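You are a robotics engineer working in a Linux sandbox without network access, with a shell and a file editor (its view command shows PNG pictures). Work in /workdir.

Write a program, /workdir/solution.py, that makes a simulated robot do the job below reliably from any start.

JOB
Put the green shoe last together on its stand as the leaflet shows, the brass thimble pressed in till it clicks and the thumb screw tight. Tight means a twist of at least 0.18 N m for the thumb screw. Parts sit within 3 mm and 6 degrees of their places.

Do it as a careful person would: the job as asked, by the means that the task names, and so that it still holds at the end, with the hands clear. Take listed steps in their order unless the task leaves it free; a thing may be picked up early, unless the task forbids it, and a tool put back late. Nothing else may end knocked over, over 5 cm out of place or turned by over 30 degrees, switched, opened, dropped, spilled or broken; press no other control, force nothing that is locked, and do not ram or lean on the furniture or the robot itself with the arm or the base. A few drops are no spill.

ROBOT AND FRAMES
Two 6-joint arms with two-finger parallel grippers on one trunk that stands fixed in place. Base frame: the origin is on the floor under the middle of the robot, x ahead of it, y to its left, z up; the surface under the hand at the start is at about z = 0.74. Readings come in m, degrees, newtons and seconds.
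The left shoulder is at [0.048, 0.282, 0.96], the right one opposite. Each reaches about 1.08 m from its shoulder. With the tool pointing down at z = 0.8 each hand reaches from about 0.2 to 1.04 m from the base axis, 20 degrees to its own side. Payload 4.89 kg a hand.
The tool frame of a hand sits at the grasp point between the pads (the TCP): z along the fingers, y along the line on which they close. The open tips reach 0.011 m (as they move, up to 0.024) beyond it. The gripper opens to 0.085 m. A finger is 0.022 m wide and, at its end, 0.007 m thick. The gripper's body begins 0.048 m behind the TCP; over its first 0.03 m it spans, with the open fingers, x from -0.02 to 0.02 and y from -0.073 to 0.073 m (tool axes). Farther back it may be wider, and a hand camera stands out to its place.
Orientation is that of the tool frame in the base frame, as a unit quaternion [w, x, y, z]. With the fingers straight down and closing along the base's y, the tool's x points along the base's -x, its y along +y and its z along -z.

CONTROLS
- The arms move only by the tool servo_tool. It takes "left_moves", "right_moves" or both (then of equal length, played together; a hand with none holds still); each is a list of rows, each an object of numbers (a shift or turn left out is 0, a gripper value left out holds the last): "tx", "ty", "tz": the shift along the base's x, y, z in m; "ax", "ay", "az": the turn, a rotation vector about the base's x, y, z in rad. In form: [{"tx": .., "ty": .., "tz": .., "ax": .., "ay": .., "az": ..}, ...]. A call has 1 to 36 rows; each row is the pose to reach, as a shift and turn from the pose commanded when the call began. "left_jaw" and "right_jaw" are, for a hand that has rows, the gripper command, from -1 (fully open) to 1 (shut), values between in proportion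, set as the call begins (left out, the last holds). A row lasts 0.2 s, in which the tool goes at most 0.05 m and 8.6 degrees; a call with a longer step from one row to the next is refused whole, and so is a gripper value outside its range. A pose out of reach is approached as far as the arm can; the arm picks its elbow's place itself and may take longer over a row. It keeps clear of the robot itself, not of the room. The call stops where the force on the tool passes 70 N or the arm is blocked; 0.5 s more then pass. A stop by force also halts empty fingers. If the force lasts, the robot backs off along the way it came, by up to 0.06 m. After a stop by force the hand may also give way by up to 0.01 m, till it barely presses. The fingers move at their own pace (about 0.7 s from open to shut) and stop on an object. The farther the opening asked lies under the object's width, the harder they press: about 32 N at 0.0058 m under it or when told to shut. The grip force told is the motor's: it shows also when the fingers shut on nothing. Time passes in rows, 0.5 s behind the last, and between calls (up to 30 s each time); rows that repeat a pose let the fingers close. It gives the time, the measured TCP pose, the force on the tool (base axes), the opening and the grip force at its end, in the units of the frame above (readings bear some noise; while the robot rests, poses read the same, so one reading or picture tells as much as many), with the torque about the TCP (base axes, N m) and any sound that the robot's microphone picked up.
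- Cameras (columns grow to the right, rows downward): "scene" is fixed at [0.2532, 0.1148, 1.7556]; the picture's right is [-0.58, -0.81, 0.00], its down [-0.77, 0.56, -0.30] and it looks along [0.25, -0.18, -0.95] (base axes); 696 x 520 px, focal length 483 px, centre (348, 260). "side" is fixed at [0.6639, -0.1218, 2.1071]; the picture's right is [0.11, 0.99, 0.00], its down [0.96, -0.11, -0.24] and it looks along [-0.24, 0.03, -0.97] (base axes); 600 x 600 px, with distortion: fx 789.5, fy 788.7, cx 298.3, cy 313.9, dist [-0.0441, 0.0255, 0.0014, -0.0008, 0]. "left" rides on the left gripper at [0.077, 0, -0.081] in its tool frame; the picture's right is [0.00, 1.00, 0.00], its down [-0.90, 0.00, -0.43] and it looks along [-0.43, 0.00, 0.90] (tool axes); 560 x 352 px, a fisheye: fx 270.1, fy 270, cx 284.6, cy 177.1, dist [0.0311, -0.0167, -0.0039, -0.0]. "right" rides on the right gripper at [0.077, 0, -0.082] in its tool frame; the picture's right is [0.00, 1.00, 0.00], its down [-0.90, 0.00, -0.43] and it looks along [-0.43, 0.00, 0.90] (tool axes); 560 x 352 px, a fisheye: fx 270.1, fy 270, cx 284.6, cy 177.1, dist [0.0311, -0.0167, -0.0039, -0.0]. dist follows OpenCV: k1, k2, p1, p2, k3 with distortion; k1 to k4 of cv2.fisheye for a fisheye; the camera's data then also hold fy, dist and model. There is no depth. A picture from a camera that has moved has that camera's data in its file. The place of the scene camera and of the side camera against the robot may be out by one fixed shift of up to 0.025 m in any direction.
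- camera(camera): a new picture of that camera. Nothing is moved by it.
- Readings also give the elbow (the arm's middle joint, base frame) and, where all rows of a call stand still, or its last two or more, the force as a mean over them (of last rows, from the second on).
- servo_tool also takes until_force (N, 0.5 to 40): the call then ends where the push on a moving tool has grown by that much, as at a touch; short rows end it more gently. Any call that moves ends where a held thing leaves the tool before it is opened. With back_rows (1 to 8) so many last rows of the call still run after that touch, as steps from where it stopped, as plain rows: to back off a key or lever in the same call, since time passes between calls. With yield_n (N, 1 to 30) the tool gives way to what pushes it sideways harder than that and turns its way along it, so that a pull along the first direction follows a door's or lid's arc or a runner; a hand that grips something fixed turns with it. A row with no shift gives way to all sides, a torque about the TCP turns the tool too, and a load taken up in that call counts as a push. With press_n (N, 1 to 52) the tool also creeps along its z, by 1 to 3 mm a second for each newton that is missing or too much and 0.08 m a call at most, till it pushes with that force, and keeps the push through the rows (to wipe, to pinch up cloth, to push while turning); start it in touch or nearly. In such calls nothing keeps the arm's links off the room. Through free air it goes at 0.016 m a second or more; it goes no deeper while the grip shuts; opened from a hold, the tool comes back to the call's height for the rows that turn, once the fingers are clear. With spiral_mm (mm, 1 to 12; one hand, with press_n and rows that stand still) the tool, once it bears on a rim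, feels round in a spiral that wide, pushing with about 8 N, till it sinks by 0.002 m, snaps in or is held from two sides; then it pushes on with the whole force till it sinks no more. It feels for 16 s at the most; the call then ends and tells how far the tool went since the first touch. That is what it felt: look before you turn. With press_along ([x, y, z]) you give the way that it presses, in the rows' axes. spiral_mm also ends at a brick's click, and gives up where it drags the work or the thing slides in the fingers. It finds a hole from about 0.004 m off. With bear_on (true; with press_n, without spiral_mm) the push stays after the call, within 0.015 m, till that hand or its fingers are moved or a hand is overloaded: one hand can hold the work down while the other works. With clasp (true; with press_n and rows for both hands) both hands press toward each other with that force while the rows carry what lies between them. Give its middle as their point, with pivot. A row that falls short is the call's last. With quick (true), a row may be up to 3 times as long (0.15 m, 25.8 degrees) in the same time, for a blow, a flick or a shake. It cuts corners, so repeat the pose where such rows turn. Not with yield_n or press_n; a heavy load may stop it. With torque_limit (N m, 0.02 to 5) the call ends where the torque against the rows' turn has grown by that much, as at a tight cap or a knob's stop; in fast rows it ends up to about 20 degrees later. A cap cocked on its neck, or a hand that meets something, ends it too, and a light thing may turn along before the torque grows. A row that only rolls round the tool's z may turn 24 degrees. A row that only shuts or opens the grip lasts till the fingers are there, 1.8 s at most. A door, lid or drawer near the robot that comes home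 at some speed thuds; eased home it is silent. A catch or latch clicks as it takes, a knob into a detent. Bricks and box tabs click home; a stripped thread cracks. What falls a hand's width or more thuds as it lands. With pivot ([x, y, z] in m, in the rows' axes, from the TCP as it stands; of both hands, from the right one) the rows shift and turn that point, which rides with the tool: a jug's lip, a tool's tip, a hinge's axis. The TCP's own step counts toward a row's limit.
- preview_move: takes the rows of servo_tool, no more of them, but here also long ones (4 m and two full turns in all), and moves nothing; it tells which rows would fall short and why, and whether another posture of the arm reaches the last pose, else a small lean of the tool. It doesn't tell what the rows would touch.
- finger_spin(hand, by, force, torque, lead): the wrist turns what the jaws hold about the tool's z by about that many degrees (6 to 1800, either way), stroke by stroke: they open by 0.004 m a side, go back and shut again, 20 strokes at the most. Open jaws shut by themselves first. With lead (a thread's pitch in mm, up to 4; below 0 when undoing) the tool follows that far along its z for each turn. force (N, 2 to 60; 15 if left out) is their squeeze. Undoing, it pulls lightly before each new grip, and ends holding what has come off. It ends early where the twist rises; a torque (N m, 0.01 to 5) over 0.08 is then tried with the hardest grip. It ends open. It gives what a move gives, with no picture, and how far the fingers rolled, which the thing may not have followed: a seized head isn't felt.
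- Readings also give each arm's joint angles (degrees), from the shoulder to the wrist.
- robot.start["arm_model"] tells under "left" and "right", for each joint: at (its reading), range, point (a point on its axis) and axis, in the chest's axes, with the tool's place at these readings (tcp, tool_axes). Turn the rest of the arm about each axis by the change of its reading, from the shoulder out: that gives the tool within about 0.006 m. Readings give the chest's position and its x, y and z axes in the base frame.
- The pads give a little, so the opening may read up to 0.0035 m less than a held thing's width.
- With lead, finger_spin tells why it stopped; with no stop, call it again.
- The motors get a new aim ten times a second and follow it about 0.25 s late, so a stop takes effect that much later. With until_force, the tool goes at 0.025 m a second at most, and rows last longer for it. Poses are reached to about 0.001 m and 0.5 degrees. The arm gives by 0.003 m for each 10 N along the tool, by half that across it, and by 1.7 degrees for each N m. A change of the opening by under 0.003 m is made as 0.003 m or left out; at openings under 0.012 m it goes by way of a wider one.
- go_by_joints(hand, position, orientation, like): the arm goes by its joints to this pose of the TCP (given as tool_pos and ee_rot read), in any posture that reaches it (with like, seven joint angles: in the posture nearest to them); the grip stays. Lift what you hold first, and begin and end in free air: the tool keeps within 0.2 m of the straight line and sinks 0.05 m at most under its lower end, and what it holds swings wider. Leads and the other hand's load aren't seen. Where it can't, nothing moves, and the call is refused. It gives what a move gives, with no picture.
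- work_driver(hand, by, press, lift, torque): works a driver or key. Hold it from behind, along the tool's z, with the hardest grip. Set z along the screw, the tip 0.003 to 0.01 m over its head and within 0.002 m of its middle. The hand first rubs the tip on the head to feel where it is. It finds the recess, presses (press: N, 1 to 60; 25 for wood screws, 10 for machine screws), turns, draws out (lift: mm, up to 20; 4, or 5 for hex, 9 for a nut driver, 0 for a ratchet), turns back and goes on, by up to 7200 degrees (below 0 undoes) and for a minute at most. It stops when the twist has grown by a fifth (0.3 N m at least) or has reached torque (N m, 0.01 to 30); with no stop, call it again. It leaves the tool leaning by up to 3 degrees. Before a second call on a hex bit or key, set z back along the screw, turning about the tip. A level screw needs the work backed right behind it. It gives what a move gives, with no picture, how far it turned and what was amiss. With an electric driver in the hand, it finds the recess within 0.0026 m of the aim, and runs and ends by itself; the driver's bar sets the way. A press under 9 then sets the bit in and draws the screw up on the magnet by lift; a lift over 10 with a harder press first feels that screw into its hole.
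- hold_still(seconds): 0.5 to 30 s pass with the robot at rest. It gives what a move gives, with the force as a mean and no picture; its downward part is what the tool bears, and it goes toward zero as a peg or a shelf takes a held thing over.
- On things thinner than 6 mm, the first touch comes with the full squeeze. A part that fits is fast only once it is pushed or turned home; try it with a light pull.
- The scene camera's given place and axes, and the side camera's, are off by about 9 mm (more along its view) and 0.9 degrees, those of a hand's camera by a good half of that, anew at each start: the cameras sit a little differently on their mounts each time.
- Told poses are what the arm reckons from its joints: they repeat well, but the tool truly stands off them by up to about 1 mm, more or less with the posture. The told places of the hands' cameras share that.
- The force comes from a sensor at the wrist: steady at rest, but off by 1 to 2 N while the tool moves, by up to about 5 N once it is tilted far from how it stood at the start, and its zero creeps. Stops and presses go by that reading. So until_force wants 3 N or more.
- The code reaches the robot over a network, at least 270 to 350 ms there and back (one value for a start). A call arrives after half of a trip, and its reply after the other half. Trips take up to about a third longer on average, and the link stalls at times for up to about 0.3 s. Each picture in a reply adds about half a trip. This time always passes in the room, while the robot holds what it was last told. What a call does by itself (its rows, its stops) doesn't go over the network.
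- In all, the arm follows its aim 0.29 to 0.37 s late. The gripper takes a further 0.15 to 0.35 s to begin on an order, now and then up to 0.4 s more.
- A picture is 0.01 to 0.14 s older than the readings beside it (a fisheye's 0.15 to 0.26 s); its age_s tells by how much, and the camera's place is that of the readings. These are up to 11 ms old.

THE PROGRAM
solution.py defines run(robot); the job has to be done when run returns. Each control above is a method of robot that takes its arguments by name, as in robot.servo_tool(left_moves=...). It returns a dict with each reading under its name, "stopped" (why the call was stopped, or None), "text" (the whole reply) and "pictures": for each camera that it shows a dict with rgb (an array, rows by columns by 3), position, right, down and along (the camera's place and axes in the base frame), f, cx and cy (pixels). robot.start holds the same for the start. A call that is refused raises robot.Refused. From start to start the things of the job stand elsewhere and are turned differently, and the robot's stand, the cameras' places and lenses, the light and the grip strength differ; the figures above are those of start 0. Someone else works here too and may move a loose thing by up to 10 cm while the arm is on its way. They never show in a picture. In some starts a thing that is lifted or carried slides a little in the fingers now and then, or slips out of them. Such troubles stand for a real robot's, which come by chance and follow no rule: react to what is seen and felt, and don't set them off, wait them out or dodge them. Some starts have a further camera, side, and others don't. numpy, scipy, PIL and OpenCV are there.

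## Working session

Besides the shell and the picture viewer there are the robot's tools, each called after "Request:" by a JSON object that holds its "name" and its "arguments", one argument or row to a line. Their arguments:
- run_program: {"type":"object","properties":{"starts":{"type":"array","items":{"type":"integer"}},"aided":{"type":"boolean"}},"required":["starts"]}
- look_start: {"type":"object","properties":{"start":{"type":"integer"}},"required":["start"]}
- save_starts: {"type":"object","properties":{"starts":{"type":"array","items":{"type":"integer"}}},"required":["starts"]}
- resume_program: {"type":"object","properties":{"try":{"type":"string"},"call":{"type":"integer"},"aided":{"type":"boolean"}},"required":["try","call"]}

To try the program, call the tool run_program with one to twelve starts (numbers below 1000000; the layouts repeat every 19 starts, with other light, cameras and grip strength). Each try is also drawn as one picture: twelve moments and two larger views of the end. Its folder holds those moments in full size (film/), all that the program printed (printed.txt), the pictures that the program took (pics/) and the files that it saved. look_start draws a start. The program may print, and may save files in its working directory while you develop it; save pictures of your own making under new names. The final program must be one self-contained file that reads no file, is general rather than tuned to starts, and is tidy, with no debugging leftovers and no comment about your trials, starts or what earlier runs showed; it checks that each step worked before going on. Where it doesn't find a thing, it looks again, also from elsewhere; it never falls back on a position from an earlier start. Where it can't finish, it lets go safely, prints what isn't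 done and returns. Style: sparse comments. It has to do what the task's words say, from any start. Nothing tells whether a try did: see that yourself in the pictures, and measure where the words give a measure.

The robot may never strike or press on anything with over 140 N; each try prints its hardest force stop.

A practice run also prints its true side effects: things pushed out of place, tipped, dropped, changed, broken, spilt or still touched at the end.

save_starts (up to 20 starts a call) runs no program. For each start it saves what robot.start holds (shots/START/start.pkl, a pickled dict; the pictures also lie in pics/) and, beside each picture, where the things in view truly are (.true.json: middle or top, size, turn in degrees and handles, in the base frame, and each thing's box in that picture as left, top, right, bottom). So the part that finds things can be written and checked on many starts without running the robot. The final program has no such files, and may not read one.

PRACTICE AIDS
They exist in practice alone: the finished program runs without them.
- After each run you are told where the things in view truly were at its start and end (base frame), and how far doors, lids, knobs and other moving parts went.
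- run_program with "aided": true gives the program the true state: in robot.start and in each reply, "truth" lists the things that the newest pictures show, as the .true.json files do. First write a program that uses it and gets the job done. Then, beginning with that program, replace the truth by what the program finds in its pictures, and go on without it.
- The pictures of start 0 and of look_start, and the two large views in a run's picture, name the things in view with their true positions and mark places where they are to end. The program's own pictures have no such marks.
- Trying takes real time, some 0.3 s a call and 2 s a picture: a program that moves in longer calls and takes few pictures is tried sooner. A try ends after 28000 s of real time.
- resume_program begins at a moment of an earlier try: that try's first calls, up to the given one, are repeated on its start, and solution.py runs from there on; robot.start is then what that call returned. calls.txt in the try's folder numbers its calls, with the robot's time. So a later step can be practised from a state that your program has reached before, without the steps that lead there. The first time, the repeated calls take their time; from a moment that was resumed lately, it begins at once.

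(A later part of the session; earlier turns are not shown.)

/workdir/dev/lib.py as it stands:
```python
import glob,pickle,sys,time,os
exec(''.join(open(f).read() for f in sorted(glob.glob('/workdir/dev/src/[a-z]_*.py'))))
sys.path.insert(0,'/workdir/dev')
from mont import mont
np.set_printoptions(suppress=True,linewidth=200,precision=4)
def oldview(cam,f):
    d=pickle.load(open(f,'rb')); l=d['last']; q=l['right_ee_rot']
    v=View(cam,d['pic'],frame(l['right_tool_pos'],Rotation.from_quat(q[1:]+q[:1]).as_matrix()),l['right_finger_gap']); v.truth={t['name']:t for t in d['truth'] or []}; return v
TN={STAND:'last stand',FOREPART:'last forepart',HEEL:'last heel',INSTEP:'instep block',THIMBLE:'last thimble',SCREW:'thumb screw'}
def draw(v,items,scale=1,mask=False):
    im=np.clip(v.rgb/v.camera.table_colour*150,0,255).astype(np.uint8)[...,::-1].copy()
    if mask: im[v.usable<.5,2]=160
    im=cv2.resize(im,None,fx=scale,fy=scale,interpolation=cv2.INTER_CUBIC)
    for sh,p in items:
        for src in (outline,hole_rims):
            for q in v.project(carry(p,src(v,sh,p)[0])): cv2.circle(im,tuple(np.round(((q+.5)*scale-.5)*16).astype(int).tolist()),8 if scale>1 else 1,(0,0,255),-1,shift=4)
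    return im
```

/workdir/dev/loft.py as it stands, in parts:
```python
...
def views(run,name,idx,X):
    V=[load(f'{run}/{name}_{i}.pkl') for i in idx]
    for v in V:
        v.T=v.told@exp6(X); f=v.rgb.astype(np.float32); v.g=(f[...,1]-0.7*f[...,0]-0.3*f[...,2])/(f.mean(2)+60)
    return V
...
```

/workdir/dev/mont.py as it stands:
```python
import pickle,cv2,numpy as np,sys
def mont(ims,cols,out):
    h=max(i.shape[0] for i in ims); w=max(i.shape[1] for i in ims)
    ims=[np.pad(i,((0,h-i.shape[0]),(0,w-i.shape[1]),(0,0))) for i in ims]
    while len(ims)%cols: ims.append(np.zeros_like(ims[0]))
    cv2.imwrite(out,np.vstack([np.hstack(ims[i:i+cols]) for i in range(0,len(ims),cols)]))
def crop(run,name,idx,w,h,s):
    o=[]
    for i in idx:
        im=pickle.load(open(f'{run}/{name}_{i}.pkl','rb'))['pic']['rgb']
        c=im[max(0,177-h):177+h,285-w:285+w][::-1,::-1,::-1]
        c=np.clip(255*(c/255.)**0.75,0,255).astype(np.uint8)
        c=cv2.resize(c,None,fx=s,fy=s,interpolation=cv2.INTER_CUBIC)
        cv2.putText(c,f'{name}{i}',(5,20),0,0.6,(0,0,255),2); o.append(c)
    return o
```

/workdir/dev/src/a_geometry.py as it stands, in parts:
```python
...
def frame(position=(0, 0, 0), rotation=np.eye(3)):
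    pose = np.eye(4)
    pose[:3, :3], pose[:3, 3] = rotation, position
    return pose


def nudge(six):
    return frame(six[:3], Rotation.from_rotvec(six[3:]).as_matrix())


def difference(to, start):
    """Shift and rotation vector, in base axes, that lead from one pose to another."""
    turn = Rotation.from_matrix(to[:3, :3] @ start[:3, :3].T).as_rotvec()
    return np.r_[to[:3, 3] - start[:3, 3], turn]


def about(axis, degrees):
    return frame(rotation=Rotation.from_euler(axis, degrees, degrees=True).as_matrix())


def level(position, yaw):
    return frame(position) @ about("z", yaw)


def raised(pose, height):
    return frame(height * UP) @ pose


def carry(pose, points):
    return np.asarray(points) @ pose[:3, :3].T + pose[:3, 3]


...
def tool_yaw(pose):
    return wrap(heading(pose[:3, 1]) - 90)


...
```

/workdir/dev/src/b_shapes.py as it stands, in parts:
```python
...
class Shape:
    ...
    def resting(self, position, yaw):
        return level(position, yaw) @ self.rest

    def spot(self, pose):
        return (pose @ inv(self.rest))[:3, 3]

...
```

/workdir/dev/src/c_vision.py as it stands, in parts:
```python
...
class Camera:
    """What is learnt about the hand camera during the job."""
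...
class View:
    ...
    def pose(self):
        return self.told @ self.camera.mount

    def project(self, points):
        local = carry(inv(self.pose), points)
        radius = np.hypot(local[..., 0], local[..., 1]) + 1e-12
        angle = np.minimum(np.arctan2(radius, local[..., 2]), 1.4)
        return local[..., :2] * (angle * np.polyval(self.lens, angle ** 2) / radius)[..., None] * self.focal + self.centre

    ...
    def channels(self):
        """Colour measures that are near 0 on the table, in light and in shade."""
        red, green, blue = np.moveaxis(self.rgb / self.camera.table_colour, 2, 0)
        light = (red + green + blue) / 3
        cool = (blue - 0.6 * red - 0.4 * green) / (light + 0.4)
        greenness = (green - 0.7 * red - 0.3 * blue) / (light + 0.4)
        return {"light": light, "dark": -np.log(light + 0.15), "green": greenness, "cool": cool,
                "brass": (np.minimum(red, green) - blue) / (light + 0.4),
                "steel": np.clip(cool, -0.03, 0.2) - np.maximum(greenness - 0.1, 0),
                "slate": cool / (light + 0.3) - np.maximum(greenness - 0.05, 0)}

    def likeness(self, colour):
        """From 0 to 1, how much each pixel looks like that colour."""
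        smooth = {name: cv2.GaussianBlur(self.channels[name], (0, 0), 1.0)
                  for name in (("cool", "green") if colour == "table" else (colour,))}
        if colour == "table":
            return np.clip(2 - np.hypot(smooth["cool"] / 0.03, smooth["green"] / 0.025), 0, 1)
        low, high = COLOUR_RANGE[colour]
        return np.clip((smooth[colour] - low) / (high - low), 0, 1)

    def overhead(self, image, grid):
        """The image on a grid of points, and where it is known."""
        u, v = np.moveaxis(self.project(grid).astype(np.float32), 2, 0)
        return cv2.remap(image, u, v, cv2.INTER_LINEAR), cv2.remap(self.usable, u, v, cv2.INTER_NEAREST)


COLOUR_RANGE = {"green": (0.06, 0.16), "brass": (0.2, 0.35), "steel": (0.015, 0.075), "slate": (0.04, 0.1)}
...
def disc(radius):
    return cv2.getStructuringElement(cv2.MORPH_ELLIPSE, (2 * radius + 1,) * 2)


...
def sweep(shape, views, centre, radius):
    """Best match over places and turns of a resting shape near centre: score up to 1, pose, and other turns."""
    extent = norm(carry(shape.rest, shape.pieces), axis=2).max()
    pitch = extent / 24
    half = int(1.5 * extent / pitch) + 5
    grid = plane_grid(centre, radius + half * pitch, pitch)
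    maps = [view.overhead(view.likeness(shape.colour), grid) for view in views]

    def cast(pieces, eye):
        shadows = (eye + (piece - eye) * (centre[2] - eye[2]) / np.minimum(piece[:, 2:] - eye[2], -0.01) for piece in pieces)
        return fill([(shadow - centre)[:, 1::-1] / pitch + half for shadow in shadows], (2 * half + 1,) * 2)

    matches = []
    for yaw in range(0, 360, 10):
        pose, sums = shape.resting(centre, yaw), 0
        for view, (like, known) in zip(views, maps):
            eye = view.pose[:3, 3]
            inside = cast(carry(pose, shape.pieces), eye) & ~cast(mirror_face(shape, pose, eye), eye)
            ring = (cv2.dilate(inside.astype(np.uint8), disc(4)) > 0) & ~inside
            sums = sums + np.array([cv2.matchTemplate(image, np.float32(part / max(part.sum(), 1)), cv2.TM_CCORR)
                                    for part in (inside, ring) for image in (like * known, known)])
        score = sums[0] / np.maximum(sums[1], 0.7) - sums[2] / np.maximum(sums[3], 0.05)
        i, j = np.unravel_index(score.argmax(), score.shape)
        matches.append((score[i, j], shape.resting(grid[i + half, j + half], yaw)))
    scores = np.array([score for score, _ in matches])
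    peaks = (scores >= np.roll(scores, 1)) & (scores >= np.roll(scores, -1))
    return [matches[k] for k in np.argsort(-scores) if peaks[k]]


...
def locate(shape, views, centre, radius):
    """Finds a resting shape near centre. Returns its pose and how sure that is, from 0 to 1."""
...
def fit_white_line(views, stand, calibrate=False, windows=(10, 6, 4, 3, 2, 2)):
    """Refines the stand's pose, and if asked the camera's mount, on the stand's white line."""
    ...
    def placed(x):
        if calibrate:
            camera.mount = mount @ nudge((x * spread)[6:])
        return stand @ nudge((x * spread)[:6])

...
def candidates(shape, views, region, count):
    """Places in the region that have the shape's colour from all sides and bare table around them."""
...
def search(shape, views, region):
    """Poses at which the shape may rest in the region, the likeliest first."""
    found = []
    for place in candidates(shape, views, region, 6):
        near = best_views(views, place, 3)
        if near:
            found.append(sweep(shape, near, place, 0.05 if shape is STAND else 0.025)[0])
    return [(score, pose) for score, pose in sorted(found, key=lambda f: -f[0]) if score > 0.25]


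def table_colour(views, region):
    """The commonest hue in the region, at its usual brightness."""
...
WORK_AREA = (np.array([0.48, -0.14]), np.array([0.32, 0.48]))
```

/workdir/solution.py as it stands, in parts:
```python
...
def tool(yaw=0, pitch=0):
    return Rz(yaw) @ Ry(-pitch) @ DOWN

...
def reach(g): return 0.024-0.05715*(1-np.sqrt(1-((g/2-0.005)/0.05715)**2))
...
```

View /workdir/view/a.png

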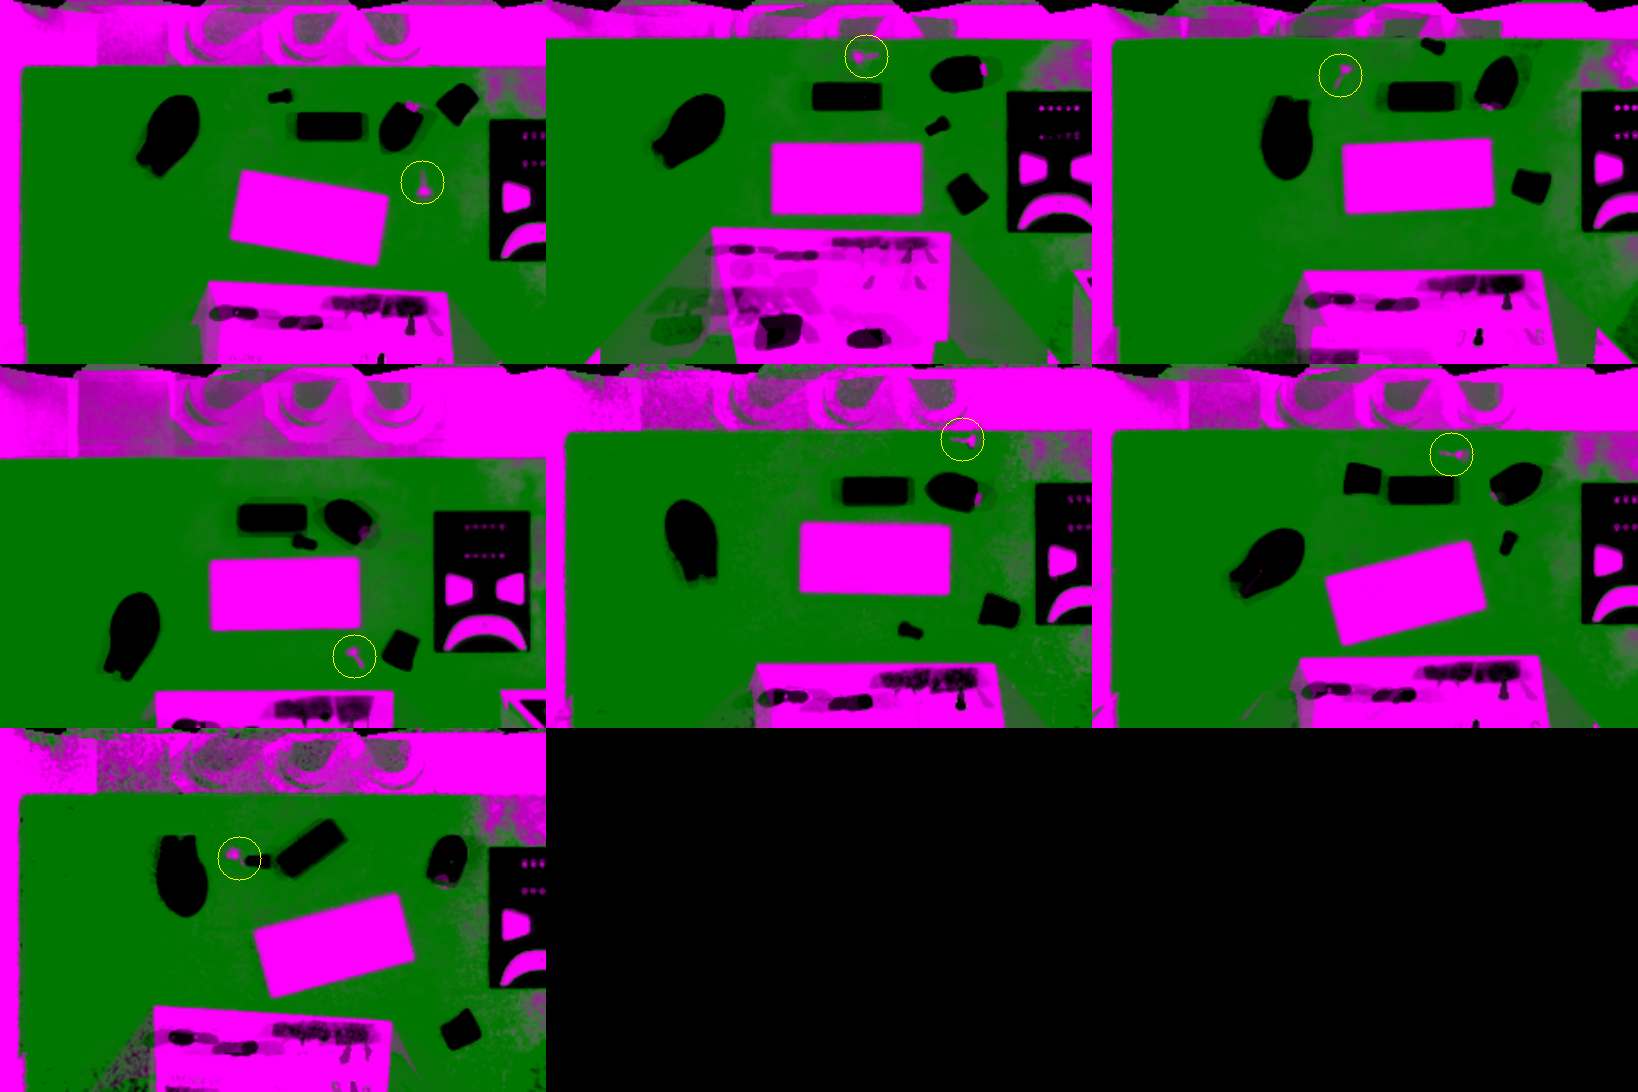

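```bash
cd /workdir/dev; python - <<'E'
s=open('src/c_vision.py').read()
s=s.replace('''        return {"light": light, "dark": -np.log(light + 0.15), "green": greenness, "cool": cool,''','''        steel = np.clip(cool, -0.03, 0.2)
        around = cv2.medianBlur(np.uint8(1000 * cv2.blur(steel, (5, 5)) + 30.5), 91) / np.float32(1000) - 0.03
        return {"dark": -np.log(light + 0.15), "green": greenness, "cool": cool,''')
s=s.replace('''"steel": np.clip(cool, -0.03, 0.2) - np.maximum(greenness - 0.1, 0),''','''"steel": steel - np.maximum(around, -0.01) - np.maximum(greenness - 0.1, 0),''')
s=s.replace('''            ring = (cv2.dilate(inside.astype(np.uint8), disc(4)) > 0) & ~inside
''','''            ring = cv2.dilate(np.uint8(inside), disc(5)) - cv2.dilate(np.uint8(inside), disc(1))
''')
s=s.replace("for place in candidates(shape, views, region, 6):","for place in candidates(shape, views, region, 16 if shape is SCREW else 6):")
open('src/c_vision.py','w').write(s)
E
cat > t2.py <<'E'
from lib import *
ims=[]
for s in range(19,26):
    r=f'/workdir/runs/006_start{s}'; cam=Camera(); t0=time.time()
    V=[oldview(cam,f'{r}/survey_{i}.pkl') for i in range(6)]
    cam.table_colour=table_colour(V,(np.array([.48,-.2]),np.array([.18,.35])))
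    tr={}; [tr.update(v.truth) for v in V]
    C=[oldview(cam,f'{r}/stand_{i}.pkl') for i in range(6)]; t=tr['last stand']
    S,q=fit_white_line(C,STAND.resting([*t['centre'][:2],.74],t['yaw']),True)
    p=np.r_[tr['thumb screw']['centre'][:2],.74]
    print(s,[int(norm(c-p)*1e3) for c in candidates(SCREW,V,WORK_AREA,16)])
    print([(round(float(a),2),int(norm(SCREW.spot(q)-p)*1e3),round(SCREW.yaw(q))) for a,q in search(SCREW,V,WORK_AREA)],end=' ')
    for sh,n in ((SCREW,'screw'),(THIMBLE,'thimble')):
      for i in (0,1):
        p=np.r_[tr[TN[sh]]['centre'][:2],.74]
        v=oldview(cam,f'{r}/{n}_{i}.pkl'); P,q=locate(sh,[v],p,0.1); print('|',round(q,2),((sh.spot(P)-p)*1e3).round(1),round(sh.yaw(P),1),end=' ')
        u=v.project(p+[0,0,.01]).astype(int)*3; ims.append(np.pad(draw(v,[(sh,P)],3),((135,135),(135,135),(0,0)))[u[1]:u[1]+270,u[0]:u[0]+270])
    print()
mont(ims,6,'../view/a.png')
E
python t2.py
```

```text
19 [155, 301, 90, 156, 329, 405, 213, 206, 217, 14, 272, 137, 473, 394, 267, 331]
[(0.55, 8, 0), (0.48, 200, 80), (0.46, 153, -90), (0.43, 196, 140), (0.42, 323, 100), (0.41, 286, 60), (0.4, 405, -80), (0.4, 91, -30), (0.39, 127, -20), (0.3, 215, 100), (0.26, 135, -80)] | 0.58 [ 9.1 -1.5 -0. ] 2.3 | 0.49 [ 8.5  0.4 -0. ] -0.2 | 0.78 [-0.2  1.9  0. ] 98.6 | 0.78 [ 0.2  2.4 -0.1] 98.3 
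20 [189, 345, 223, 268, 183, 403, 407, 355, 77, 292, 458, 554, 95, 547, 260, 16]
[(0.56, 540, -80), (0.5, 401, 150), (0.49, 10, -80), (0.44, 337, 170), (0.44, 344, 80), (0.43, 404, -80), (0.43, 443, 50), (0.43, 268, 110), (0.4, 205, -10), (0.39, 203, -80), (0.38, 181, -100), (0.38, 293, 160), (0.35, 86, -100), (0.35, 261, 10), (0.33, 94, -100)] | 0.45 [ 3.3 -9.6  0. ] -79.8 | 0.34 [ 0.9 -9.6 -0. ] -85.3 | 0.78 [-1.5  1.3  0. ] 119.5 | 0.77 [-1.1  1.9 -0.1] 119.1 
21 [328, 488, 224, 360, 314, 546, 140, 501, 200, 274, 105, 373, 354, 410, 14, 152]
[(0.44, 7, 150), (0.44, 483, 170), (0.43, 234, 110), (0.43, 317, 110), (0.42, 531, 140), (0.41, 308, -100), (0.39, 130, -80), (0.39, 485, 80), (0.38, 355, -80), (0.38, 376, -80), (0.37, 277, 170), (0.32, 350, -90), (0.28, 200, 10), (0.27, 114, -140), (0.26, 141, -70)] | 0.67 [-6.9  4.4 -0. ] 147.1 | 0.24 [-78.5  20.1   0. ] -42.0 | 0.75 [ 0.7  2.9 -0.1] 66.2 | 0.76 [ 1.1  2.1 -0.1] 68.5 
22 [302, 212, 71, 281, 157, 338, 245, 91, 208, 264, 288, 174, 338, 7, 72, 401]
[(0.55, 281, -150), (0.49, 305, 90), (0.47, 84, 80), (0.46, 182, 150), (0.44, 9, -150), (0.44, 204, 10), (0.44, 73, 110), (0.42, 219, -100), (0.41, 322, -110), (0.41, 267, -70), (0.41, 260, 60), (0.41, 169, 80), (0.34, 354, 20), (0.34, 172, 80)] | 0.28 [-60.1 -13.3  -0. ] 94.3 | 0.6 [-8.4 -4.2 -0. ] -151.6 | 0.65 [-1.5 -1.9 -0. ] -106.5 | 0.65 [-1.2 -2.1 -0.1] -107.2 
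23 [256, 174, 312, 365, 533, 266, 340, 414, 437, 26, 12, 156, 412, 106, 399, 247]
[(0.47, 400, 80), (0.45, 273, 10), (0.44, 340, 140), (0.41, 364, 100), (0.4, 196, -170), (0.39, 240, -170), (0.39, 296, 70), (0.37, 430, -80), (0.36, 535, 180), (0.35, 17, -40), (0.33, 16, -40), (0.27, 399, -90)] | 0.56 [ 2.6  7.6 -0. ] 81.0 | 0.57 [ 2.1  7.5 -0. ] 82.9 | 0.76 [ 0.1 -2.7 -0.1] -111.1 | 0.69 [ 0.6 -3.1 -0.1] -111.4 
24 [324, 173, 259, 301, 447, 390, 396, 353, 122, 78, 321, 14, 161, 370, 362, 223]
[(0.5, 386, 80), (0.49, 8, 80), (0.46, 316, 170), (0.45, 446, -80), (0.45, 383, 140), (0.4, 287, 90), (0.39, 235, 0), (0.39, 199, -150), (0.32, 346, 40), (0.26, 118, 100)] | 0.5 [ 1.   7.8 -0. ] 78.3 | 0.54 [-0.4  8.2 -0. ] 81.6 | 0.81 [-1.9  0.4 -0. ] 157.9 | 0.79 [-2.1  0.9 -0.1] 157.7 
25 [305, 328, 277, 146, 488, 229, 537, 394, 395, 276, 340, 14, 203, 164, 291, 234]
[(0.55, 9, -130), (0.46, 485, 170), (0.44, 379, 80), (0.44, 316, 120), (0.43, 525, 140), (0.43, 261, -60), (0.39, 140, 90), (0.39, 303, 170), (0.38, 238, -90), (0.35, 276, -90), (0.3, 334, 100)] | 0.52 [-5.1 -6.9 -0. ] -132.5 | 0.53 [-6.1 -7.4 -0.1] -134.3 | 0.82 [-0.3  3.3 -0.1] 88.5 | 0.85 [0.2 1.5 0. ] 87.7 
```

View /workdir/view/a.png

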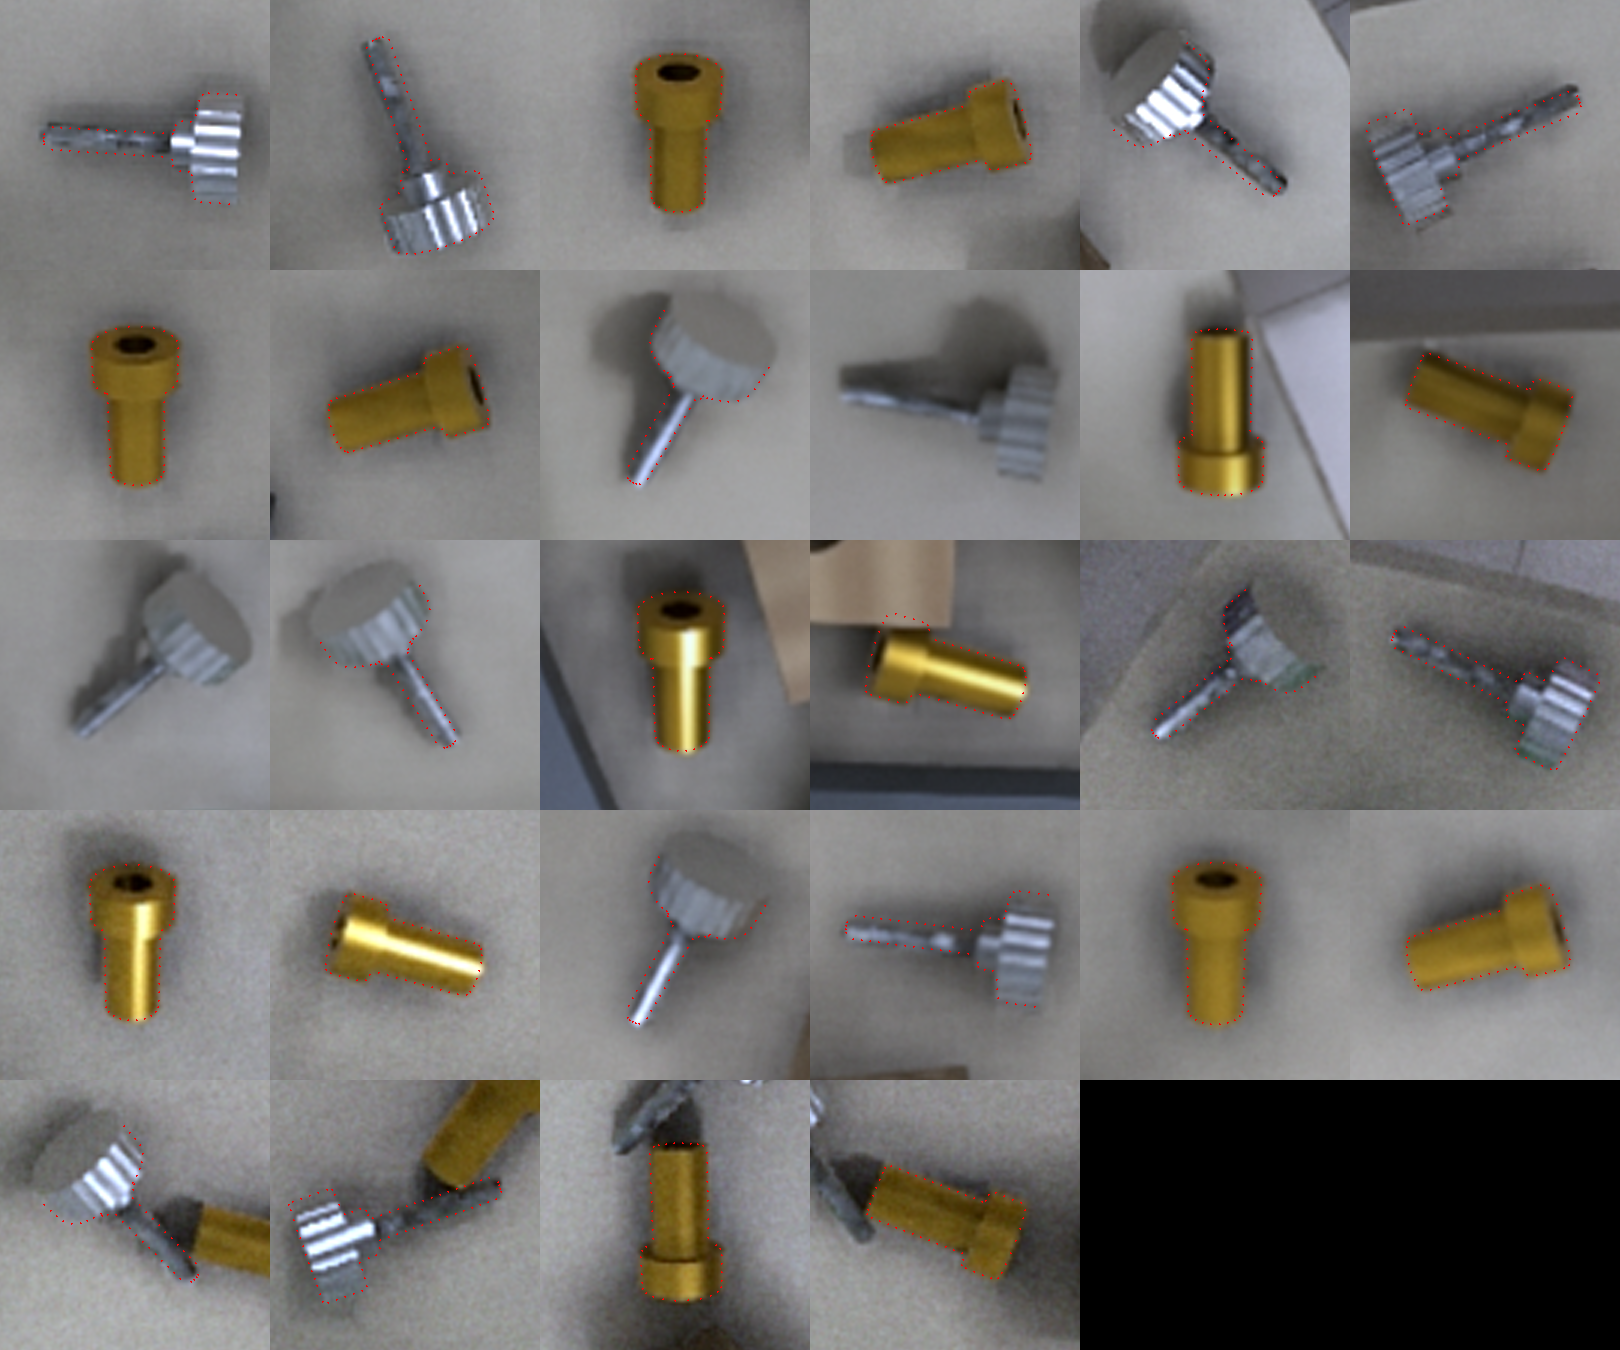

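```bash
cd /workdir/dev; python - <<'E'
s=open('src/c_vision.py').read()
s=s.replace('''steel - np.maximum(around, -0.01) - np''','''steel - np.clip(around, -0.01, 0.03) - np''')
s=s.replace('''        low, high = COLOUR_RANGE[colour]
        return np.clip((smooth[colour] - low) / (high - low), 0, 1)
''','''        low, high = COLOUR_RANGE[colour]
        like = np.clip((smooth[colour] - low) / (high - low), 0, 1)
        if colour == "steel":
            size = round(0.012 * self.focal[0] / max(self.pose[2, 3] - TABLE_Z, 0.1))
            patches = np.uint8(cv2.GaussianBlur(like, (0, 0), 2) > 0.25)
            bulk = cv2.dilate(cv2.erode(patches, disc(size)), disc(2 * size)) & cv2.dilate(patches, disc(2))
            like *= 1 - bulk
        return like
''')
open('src/c_vision.py','w').write(s)
E
python t2.py | cut -c1-330
```

```text
19 [231, 14, 137, 200, 311, 191, 232, 448, 224]
[(0.55, 8, 0), (0.51, 233, -90), (0.36, 200, -100), (0.3, 187, -90), (0.26, 135, -80)] | 0.58 [ 9.1 -1.5 -0. ] 2.3 | 0.49 [ 8.5  0.4 -0. ] -0.2 | 0.78 [-0.2  1.9  0. ] 98.6 | 0.78 [ 0.2  2.4 -0.1] 98.3 
20 [554, 16, 311, 207, 313, 329, 492, 548, 314, 395]
[(0.56, 540, -80), (0.48, 10, -80), (0.42, 313, -90), (0.35, 315, -90)] | 0.45 [ 3.3 -9.6  0. ] -79.8 | 0.34 [ 0.9 -9.6 -0. ] -85.3 | 0.78 [-1.5  1.3  0. ] 119.5 | 0.77 [-1.1  1.9 -0.1] 119.1 
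21 [390, 14, 266, 426, 452, 485]
[(0.44, 7, 150), (0.35, 392, -90)] | 0.67 [-6.9  4.4 -0. ] 147.1 | 0.41 [-7.4  4.4 -0. ] 150.6 | 0.75 [ 0.7  2.9 -0.1] 66.2 | 0.76 [ 1.1  2.1 -0.1] 68.5 
22 [291, 338, 122, 72, 11, 164, 220, 295, 581]
[(0.56, 279, -150), (0.44, 9, -150), (0.41, 322, -110), (0.39, 127, -90), (0.3, 73, -90), (0.27, 224, -60), (0.25, 165, -130)] | 0.56 [-8.3 -4.9 -0. ] -149.2 | 0.6 [-8.4 -4.2 -0. ] -151.6 | 0.65 [-1.5 -1.9 -0. ] -106.5 | 0.65 [-1.2 -2.1 -0.1] -107.2 
23 [415, 12, 399, 106, 246, 65, 352, 217, 375, 536]
[(0.41, 416, -90), (0.32, 20, -50), (0.3, 399, -90), (0.27, 345, -130)] | 0.56 [ 2.6  7.6 -0. ] 81.0 | 0.57 [ 2.1  7.5 -0. ] 82.9 | 0.76 [ 0.1 -2.7 -0.1] -111.1 | 0.69 [ 0.6 -3.1 -0.1] -111.4 
24 [362, 14, 362, 302, 385, 326, 288, 102, 138]
[(0.49, 8, 80), (0.48, 361, -90), (0.34, 362, -90)] | 0.5 [ 1.   7.8 -0. ] 78.3 | 0.54 [-0.4  8.2 -0. ] 81.6 | 0.81 [-1.9  0.4 -0. ] 157.9 | 0.79 [-2.1  0.9 -0.1] 157.7 
25 [296, 14, 325, 151, 274, 164, 459, 514, 510, 360]
[(0.55, 9, -130), (0.45, 295, -90), (0.36, 329, 90)] | 0.52 [-5.1 -6.9 -0. ] -132.5 | 0.53 [-6.1 -7.4 -0.1] -134.3 | 0.82 [-0.3  3.3 -0.1] 88.5 | 0.85 [0.2 1.5 0. ] 87.7 
```

```bash
cd /workdir/dev/src
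cat > d_arm.py <<'E'

# ---------------------------------------------------------------- the arm

class Trouble(Exception):
    """A step didn't work out."""


class Arm:
    def __init__(self, robot, side):
        self.robot, self.side, self.reply = robot, side, robot.start

    def reading(self, name):
        return self.reply[f"{self.side}_{name}"]

    @property
    def pose(self):
        return frame(self.reading("tool_pos"), Rotation.from_quat(np.roll(self.reading("ee_rot"), -1)).as_matrix())

    @property
    def gap(self):
        return self.reading("finger_gap")

    def path(self, start, end, step=0.04, turn=7.5):
        """Even steps from start to end. The yaw passes by way of 0, where the wrist has room."""
        yaws = [tool_yaw(pose) for pose in (start, end)]
        first, last = (about("z", -yaw) @ frame(rotation=pose[:3, :3]) for yaw, pose in zip(yaws, (start, end)))
        lean, shift = difference(last, first)[3:], (end - start)[:3, 3]
        count = int(max(norm(shift) / step, np.hypot(yaws[1] - yaws[0], norm(lean) / DEG) / turn)) + 1
        return [level(start[:3, 3] + share * shift, yaws[0] + share * (yaws[1] - yaws[0]))
                @ nudge(np.r_[0, 0, 0, share * lean]) @ first for share in np.arange(1, count + 1) / count]

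    def rows(self, poses):
        names = "tx", "ty", "tz", "ax", "ay", "az"
        return {f"{self.side}_moves": [dict(zip(names, map(float, difference(pose, self.pose)))) for pose in poses]}

    def follow(self, poses, gap=None, **options):
        """Plays the poses; True if nothing stopped the hand."""
        if gap is not None:
            options[f"{self.side}_jaw"] = float(np.clip(1 - 2 * gap / 0.085, -1, 1))
        while poses:
            count = 1
            while count < min(len(poses), 36) and norm(difference(poses[count], self.pose)[3:]) < 130 * DEG:
                count += 1
            self.reply = self.robot.servo_tool(**self.rows(poses[:count]), **options)
            if self.reply["stopped"]:
                return False
            poses = poses[count:]
            if poses and norm(difference(poses[0], self.pose)[:3]) > 0.048:
                poses = self.path(self.pose, poses[0])[:-1] + poses
        return True

    def move(self, *targets, gap=None, step=0.04, turn=7.5):
        """A move through free air."""
        corners = [self.pose, *targets]
        poses = [pose for a, b in zip(corners, targets) for pose in self.path(a, b, step, turn)]
        if not self.follow(poses + [targets[-1]] * 2, gap):
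            raise Trouble(f"the hand was stopped: {self.reply['stopped']}")
        miss = difference(targets[-1], self.pose)
        if norm(miss[:3]) > 0.005 or norm(miss[3:]) > 3 * DEG:
            raise Trouble("the hand can't reach its aim")

    def feel(self, target, force=6, step=0.004):
        """A guarded move; True if it ended at a touch."""
        return not self.follow(self.path(self.pose, target, step, 2) + [target], until_force=force)

    def jaws(self, gap):
        self.follow([self.pose] * 6, gap)

    def press(self, force, rows=6, **options):
        self.follow([self.pose] * rows, press_n=force, press_along=[0, 0, -1], **options)

    def can_reach(self, *targets):
        corners = [self.pose, *targets]
        poses = [pose for a, b in zip(corners, targets) for pose in self.path(a, b, 0.2, 45)]
        return "short" not in self.robot.preview_move(**self.rows(poses))["text"]

E
cat > e_job.py <<'E'

# ---------------------------------------------------------------- the job

# Where the finger tips go on each green part (mm), its width there, and how far it slides home (m).
GRIPS = {FOREPART: ((4.0, -14, 12), 0.0555, 0.016), HEEL: ((0, -64, 22), 0.054, 0.034),
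         INSTEP: ((3.8, -9, 35.5), 0.046, 0.028)}
IN_HAND = (4, 0.7, 4, 1.5, 8, 1.5)
CLEAR_Z = 0.875
SURVEY = [(0.62, -0.38), (0.62, -0.12), (0.62, 0.12), (0.40, 0.12), (0.40, -0.12), (0.40, -0.38)]


class Job:
    def __init__(self, robot):
        self.robot, self.arm, self.camera = robot, Arm(robot, "right"), Camera()
        self.overview, self.stand, self.placed = [], None, {}

    def look(self):
        picture = self.robot.camera(camera="right")["pictures"]["right"]
        return View(self.camera, picture, self.arm.pose, self.arm.gap)

    def travel(self, target, height=CLEAR_Z, gap=None):
        """Up, across and down. Sideways only on the robot's side of the stand's middle, clear of the leaflet."""
        start, corners = self.arm.pose, []
        if norm(difference(target, start)[:2]) > 0.03 or norm(difference(target, start)[3:]) > 30 * DEG:
            for pose, limit in ((start, np.inf), (start, self.stand[0, 3]), (target, self.stand[0, 3]), (target, np.inf)):
                corners.append(frame((min(pose[0, 3], limit), pose[1, 3], max(pose[2, 3], height)), pose[:3, :3]))
        self.arm.move(*corners, target, gap=gap)

    def make_room(self):
        left = Arm(self.robot, "left")
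        for arm in (left, self.arm):
            x, y, z = arm.pose[:3, 3]
            arm.move(tool((x - 0.04, y, max(z, 1.06))), gap=0.085)
        left.move(tool((0.4, 0.55, 1.06)))

    def survey(self):
        if self.stand is not None:
            self.travel(tool((0.40, -0.38, 1.045), 0, -10), gap=0.085)
        self.overview = []
        for x, y in SURVEY:
            self.arm.move(tool((x, y, 1.045), 0, -10))
            self.overview.append(self.look())

    def aim(self, point, distance, yaw, pitch):
        """Hand pose that puts the camera at that distance from the point, looking at it."""
        hand = tool((0, 0, 0), yaw, pitch)
        return frame(point - carry(hand, (0.077 - 0.43 * distance, 0, -0.082 + 0.903 * distance))) @ hand

    def calibrate(self):
        """Finds the stand and corrects the camera's mount on its white line."""
        self.survey()
        self.camera.table_colour = table_colour(self.overview, (WORK_AREA[0], (0.18, 0.35)))
        for _, guess in search(STAND, self.overview, WORK_AREA)[:2]:
            self.stand, views = guess, []
            for yaw, pitch in ((0, 0), (-80, -15), (-80, 15), (0, -20), (80, 15), (80, -15)):
                self.arm.move(self.aim(guess[:3, 3], 0.25, yaw, pitch))
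                views.append(self.look())
            turns = [fit_white_line(views[:1], guess @ about("z", turn)) for turn in (0, 180)]
            self.stand, share = fit_white_line(views, max(turns, key=lambda t: t[1])[0], calibrate=True)
            if share > 0.7:
                return
            self.camera.mount = np.eye(4)
        raise Trouble("the stand wasn't found")

    def grasp_pose(self, shape, pose):
        point, width, _ = GRIPS[shape]
        yaw = (shape.yaw(pose) % 180) - 90
        return tool(carry(pose, np.array(point) * MM) + reach(width) * UP, yaw)

    def find(self, shape):
        for _, guess in search(shape, self.overview, WORK_AREA)[:2]:
            for _ in range(3):
                hand = self.grasp_pose(shape, guess)
                self.travel(tool((*shape.spot(guess)[:2], 0.845), tool_yaw(hand)), gap=GRIPS[shape][1] + 0.02)
                pose, sure = locate(shape, [self.look()], shape.spot(guess), 0.12)
                if sure < 0.6:
                    break
                if norm(difference(self.grasp_pose(shape, pose), hand)[:3]) < 0.015:
                    return pose
                guess = pose
        raise Trouble(f"the {shape.name} wasn't found")

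    def held(self, shape, grip, view):
        pose, share = fit(shape, [view], view.hand @ grip, IN_HAND, view.hand[:3, :3], (12, 8, 5, 3, 2, 2))
        return inv(view.hand) @ pose, share

    def pick(self, shape):
        pose = self.find(shape)
        hand = self.grasp_pose(shape, pose)
        self.arm.move(raised(hand, 0.045))
        if self.arm.feel(hand, 8):
            raise Trouble("something is in the fingers' way")
        self.arm.jaws(0)
        view = self.look()
        pose, share = fit(shape, [view], pose, (2, 2, 0.3, 0.3, 0.3, 3))
        grip = inv(view.hand) @ pose
        self.arm.move(raised(hand, 0.015), step=0.005)
        grip, share = self.held(shape, grip, self.look())
        return grip

    def fit_part(self, shape):
        grip = self.pick(shape)
        target = self.placed.get(FOREPART, self.stand)
        above = GRIPS[shape][2] + 0.006
        self.travel(raised(target @ inv(grip), above), 0.86 if shape is not INSTEP else 0.865)
        grip, share = self.held(shape, grip, self.look())
        seat = target @ inv(grip)
        self.arm.move(raised(seat, above))
        self.arm.feel(raised(seat, -0.003), 6, 0.002)
        if self.arm.pose[2, 3] > seat[2, 3] + 0.002:
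            self.arm.press(10, spiral_mm=3)
        self.arm.jaws(GRIPS[shape][1] + 0.014)
        x, y, _ = self.arm.pose[:3, 3]
        self.arm.move(tool((x, y, CLEAR_Z), tool_yaw(seat)))
        self.placed[shape] = target
        view = self.look()
        for part in self.placed:
            beside = [(other, pose) for other, pose in self.placed.items() if other is not part]
            self.placed[part], share = fit(part, [view], self.placed[part], (3, 3, 0.5, 0.3, 0.3, 3), beside=beside)


def run(robot):
    job = Job(robot)
    job.make_room()
    job.calibrate()
    for shape in (FOREPART, HEEL, INSTEP):
        job.fit_part(shape)
E
cd ..; cat > hooks.py <<'E'

# ---- development hooks
import pickle, sys
np.set_printoptions(suppress=True, linewidth=200, precision=2)
TN={STAND:'last stand',FOREPART:'last forepart',HEEL:'last heel',INSTEP:'instep block',THIMBLE:'last thimble',SCREW:'thumb screw'}
def six(a,b): return (difference(a,b)/np.repeat([MM,DEG],3)).round(1)
def who(n=2):
    f=sys._getframe(n); o=[]
    while f and len(o)<3:
        if 'self' in f.f_locals and isinstance(f.f_locals['self'],Job): o.append(f.f_code.co_name)
        f=f.f_back
    return '<'.join(o)
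_N=[0]; _J=[None]
def _look(self):
    _J[0]=self
    r=self.robot.camera(camera="right"); picture=r["pictures"]["right"]
    v=View(self.camera, picture, self.arm.pose, self.arm.gap); v.n=_N[0]; _N[0]+=1
    pickle.dump(dict(pic=picture,hand=v.hand,gap=v.gap,mount=self.camera.mount,colour=self.camera.table_colour,truth=r.get('truth'),who=who(),stand=self.stand,placed={k.name:p for k,p in self.placed.items()}),open(f'v{v.n:03d}.pkl','wb'))
    print(f'  look {v.n} {who()}'); return v
Job.look=_look
_follow=Arm.follow
def follow(self,poses,gap=None,**o):
    r=_follow(self,poses,gap,**o); l=self.reply
    t=[x[:260] for x in l['text'].split('\n') if not x.startswith(('left_','right_','chest','clock','right joints','left joints')) and 'as much as was asked' not in x]
    if o or t or not r or (gap is not None and len(poses)==6): print(f"  {l['clock']:.0f}s {who()} {o} ok={r} off={six(self.pose,poses[-1])} z={self.pose[2,3]:.4f} F={self.reading('ft_force')} gap={self.gap}",*t)
    return r
Arm.follow=follow
_fit=fit
def fit(shape,views,pose,spread,*a,**k):
    p,q=_fit(shape,views,pose,spread,*a,**k)
    if sys._getframe(1).f_code.co_name not in ('locate','<listcomp>'):
        c=frame(shape.pieces.mean((0,1))); S=_J[0].stand
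        print(f'  fit {shape.name} {who()} share={q:.2f} change={six(inv(pose@c)@p@c,np.eye(4))} on stand={six(inv(S)@p@c,c)}')
        pickle.dump((shape.name,[v.n for v in views],pose,p,q),open('fits.pkl','ab'))
    return p,q
_locate=locate
def locate(shape,views,centre,radius,*a,**k):
    p,q=_locate(shape,views,centre,radius,*a,**k); print(f'  locate {shape.name} sure={q:.2f} at {(shape.spot(p)*1e3).round(1)} yaw {shape.yaw(p):.1f} moved {norm(shape.spot(p)-centre)*1e3:.0f}')
    pickle.dump((shape.name,[v.n for v in views],p,p,q),open('fits.pkl','ab')); return p,q
_search=search
def search(shape,views,region,*a,**k):
    f=_search(shape,views,region,*a,**k); print(f'  search {shape.name}',[(round(float(s),2),(shape.spot(p)[:2]*1e3).round().tolist()) for s,p in f[:4]]); return f
_fwl=fit_white_line
def fit_white_line(views,stand,*a,**k):
    p,q=_fwl(views,stand,*a,**k); print(f'  line share={q:.2f} at {(p[:3,3]*1e3).round(1)} yaw {STAND.yaw(p):.1f} mount {six(views[0].camera.mount,np.eye(4))}'); return p,q
E
cat > mk.sh <<'E'
#!/bin/bash
cd /workdir; cat dev/src/[a-z]_*.py "$@" > solution.py; python -m py_compile solution.py && wc -l solution.py
E
chmod +x mk.sh; cd ..; dev/mk.sh dev/hooks.py
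```

```text
743 solution.py
```

Request:
{"name": "run_program", "arguments": {
  "starts": [0],
  "aided": true
}}

```text
start 0: the program ran to its end; ended at 167 s after 73 calls; force stops 0; side effects: none; picture: runs/008_start0/film.png
truly, at the start (base frame, m): last stand middle [0.543, -0.076, 0.757], turned 170.0 degrees; last forepart middle [0.394, -0.321, 0.762], turned 54.0 degrees; last heel middle [0.381, 0.085, 0.77], turned 62.0 degrees; instep block middle [0.343, 0.189, 0.753], turned -136.0 degrees; last thimble middle [0.33, -0.127, 0.749], turned -171.0 degrees; thumb screw middle [0.482, 0.125, 0.749], turned -180.0 degrees; toe cap middle [0.582, 0.33, 0.757], turned -90.0 degrees; side panel middle [0.507, 0.286, 0.757], turned -90.0 degrees; overlay board middle [0.495, 0.33, 0.748], turned -90.0 degrees; side panel middle [0.507, 0.374, 0.757], turned 90.0 degrees; eyestay middle [0.45, 0.33, 0.757], turned 0.0 degrees; eyestay middle [0.4, 0.33, 0.757], turned 0.0 degrees; leaflet middle [0.763, -0.048, 0.873], turned -93.0 degrees; leaflet middle [0.784, 0.57, 0.873], turned -90.0 degrees; stitching pallet middle [0.49, 0.57, 0.752], turned -90.0 degrees; parts block middle [0.38, -0.04, 0.761], turned -90.0 degrees
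truly, at the end (base frame, m): last stand middle [0.543, -0.076, 0.757], turned 170.0 degrees; last forepart middle [0.538, -0.113, 0.78], turned 170.0 degrees; last heel middle [0.555, -0.008, 0.788], turned 170.0 degrees; instep block middle [0.543, -0.071, 0.804], turned 170.0 degrees; last thimble middle [0.33, -0.127, 0.749], turned -171.0 degrees; thumb screw middle [0.482, 0.125, 0.749], turned -180.0 degrees; parts block middle [0.38, -0.04, 0.761], turned -90.0 degrees; leaflet middle [0.763, -0.048, 0.873], turned -93.0 degrees; clamp button middle [0.33, 0.51, 0.746], turned -90.0 degrees; stitching pallet middle [0.49, 0.57, 0.752], turned -90.0 degrees; side panel middle [0.507, 0.374, 0.757], turned 90.0 degrees; side panel middle [0.507, 0.286, 0.757], turned -90.0 degrees; eyestay middle [0.4, 0.33, 0.757], turned 0.0 degrees; eyestay middle [0.45, 0.33, 0.757], turned 0.0 degrees; overlay board middle [0.495, 0.33, 0.748], turned -90.0 degrees; toe cap middle [0.582, 0.33, 0.757], turned -90.0 degrees
=[ 172.1  -42.7   -4.8    0.5   -0.5 -108. ]
  look 20 fit_part
  fit heel held<fit_part share=0.90 change=[ 0.6  0.2  0.3 -0.1 -0.   0.2] on stand=[ 0.8  0.6 41.6 -0.1  0.   0.2]
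  120s fit_part {'until_force': 6} ok=False off=[-0.   0.6  2.8 -0.  -0.  -0.2] z=0.8007 F=[-0.3, 0.2, -1.3] gap=0.0526
  122s fit_part {} ok=True off=[0.1 0.  0.1 0.  0.  0. ] z=0.8008 F=[-0.4, 0.2, 0.5] gap=0.0679
  look 21 fit_part
  fit forepart fit_part share=0.82 change=[-0.1 -0.8  0.2 -0.  -0.   0.3] on stand=[-0.1 -0.8  0.8 -0.1 -0.   0.2]
  fit heel fit_part share=0.91 change=[ 0.2 -1.1  0.3  0.   0.1 -0.2] on stand=[ 0.1 -1.1  1.2 -0.1  0.  -0.2]
  search instep block [(0.9, [342.0, 191.0]), (0.57, [390.0, 77.0]), (0.51, [350.0, -308.0]), (0.49, [433.0, -341.0])]
  look 22 find<pick<fit_part
  locate instep block sure=0.92 at [343.9 188.9 740.2] yaw -135.4 moved 3
  138s pick<fit_part {'until_force': 8} ok=True off=[ 0.4  0.6  0.2  0.2 -0.3  0.2] z=0.7639 F=[-0.2, 0.1, 0.3] gap=0.0651
  141s pick<fit_part {} ok=True off=[ 0.   0.   0.2  0.1 -0.1 -0. ] z=0.7641 F=[-0.3, -0.2, 2.8] gap=0.0456
  look 23 pick<fit_part
  fit instep block pick<fit_part share=0.99 change=[-0.6  0.1  0.3  0.1 -0.  -0.4] on stand=[ 237.8 -223.   -52.7    0.3    0.1   54.2]
  look 24 pick<fit_part
  fit instep block held<pick<fit_part share=1.00 change=[ 0.2 -0.8  1.6 -0.1  0.2  0.4] on stand=[ 239.1 -222.5  -36.9   -0.    -0.5   54.6]
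  look 25 fit_part
  fit instep block held<fit_part share=0.81 change=[-0.3 -1.8  2.1 -0.   0.1  0.2] on stand=[-0.5 -2.5 36.9 -0.2 -0.2  0. ]
  155s fit_part {'until_force': 6} ok=False off=[-0.1  0.7 12.1  0.1  0.  -0.2] z=0.8221 F=[-0.2, 1.4, 0.5] gap=0.0452
  161s fit_part {'press_n': 10, 'press_along': [0, 0, -1], 'spiral_mm': 3} ok=False off=[ 1.   3.6 -6.1 -0.  -0.5  0.1] z=0.8160 F=[-0.2, 0.3, 1.4] gap=0.0452 the right tool went since the first touch: [0.0007, 0.0033, -0.0052] stopped in row 6 (right hand): it sank and bears again, or is held from two sides; the commanded pose is now the measured one
  164s fit_part {} ok=True off=[-0.1  0.   0.   0.   0.   0. ] z=0.8160 F=[0.2, 0.0, 0.3] gap=0.0608
  look 26 fit_part
  fit forepart fit_part share=0.76 change=[ 0.6 -1.4  0.2 -0.   0.  -0. ] on stand=[ 0.4 -2.2  1.  -0.2 -0.   0.2]
  fit heel fit_part share=0.86 change=[ 0.3 -3.   0.4 -0.1 -0.1  0.3] on stand=[ 0.3 -4.1  1.6 -0.1 -0.1  0. ]
  fit instep block fit_part share=0.67 change=[-0.1 -1.7 -0.1  0.  -0.   0. ] on stand=[-0.1 -2.4  0.8 -0.1 -0.   0.2]
```

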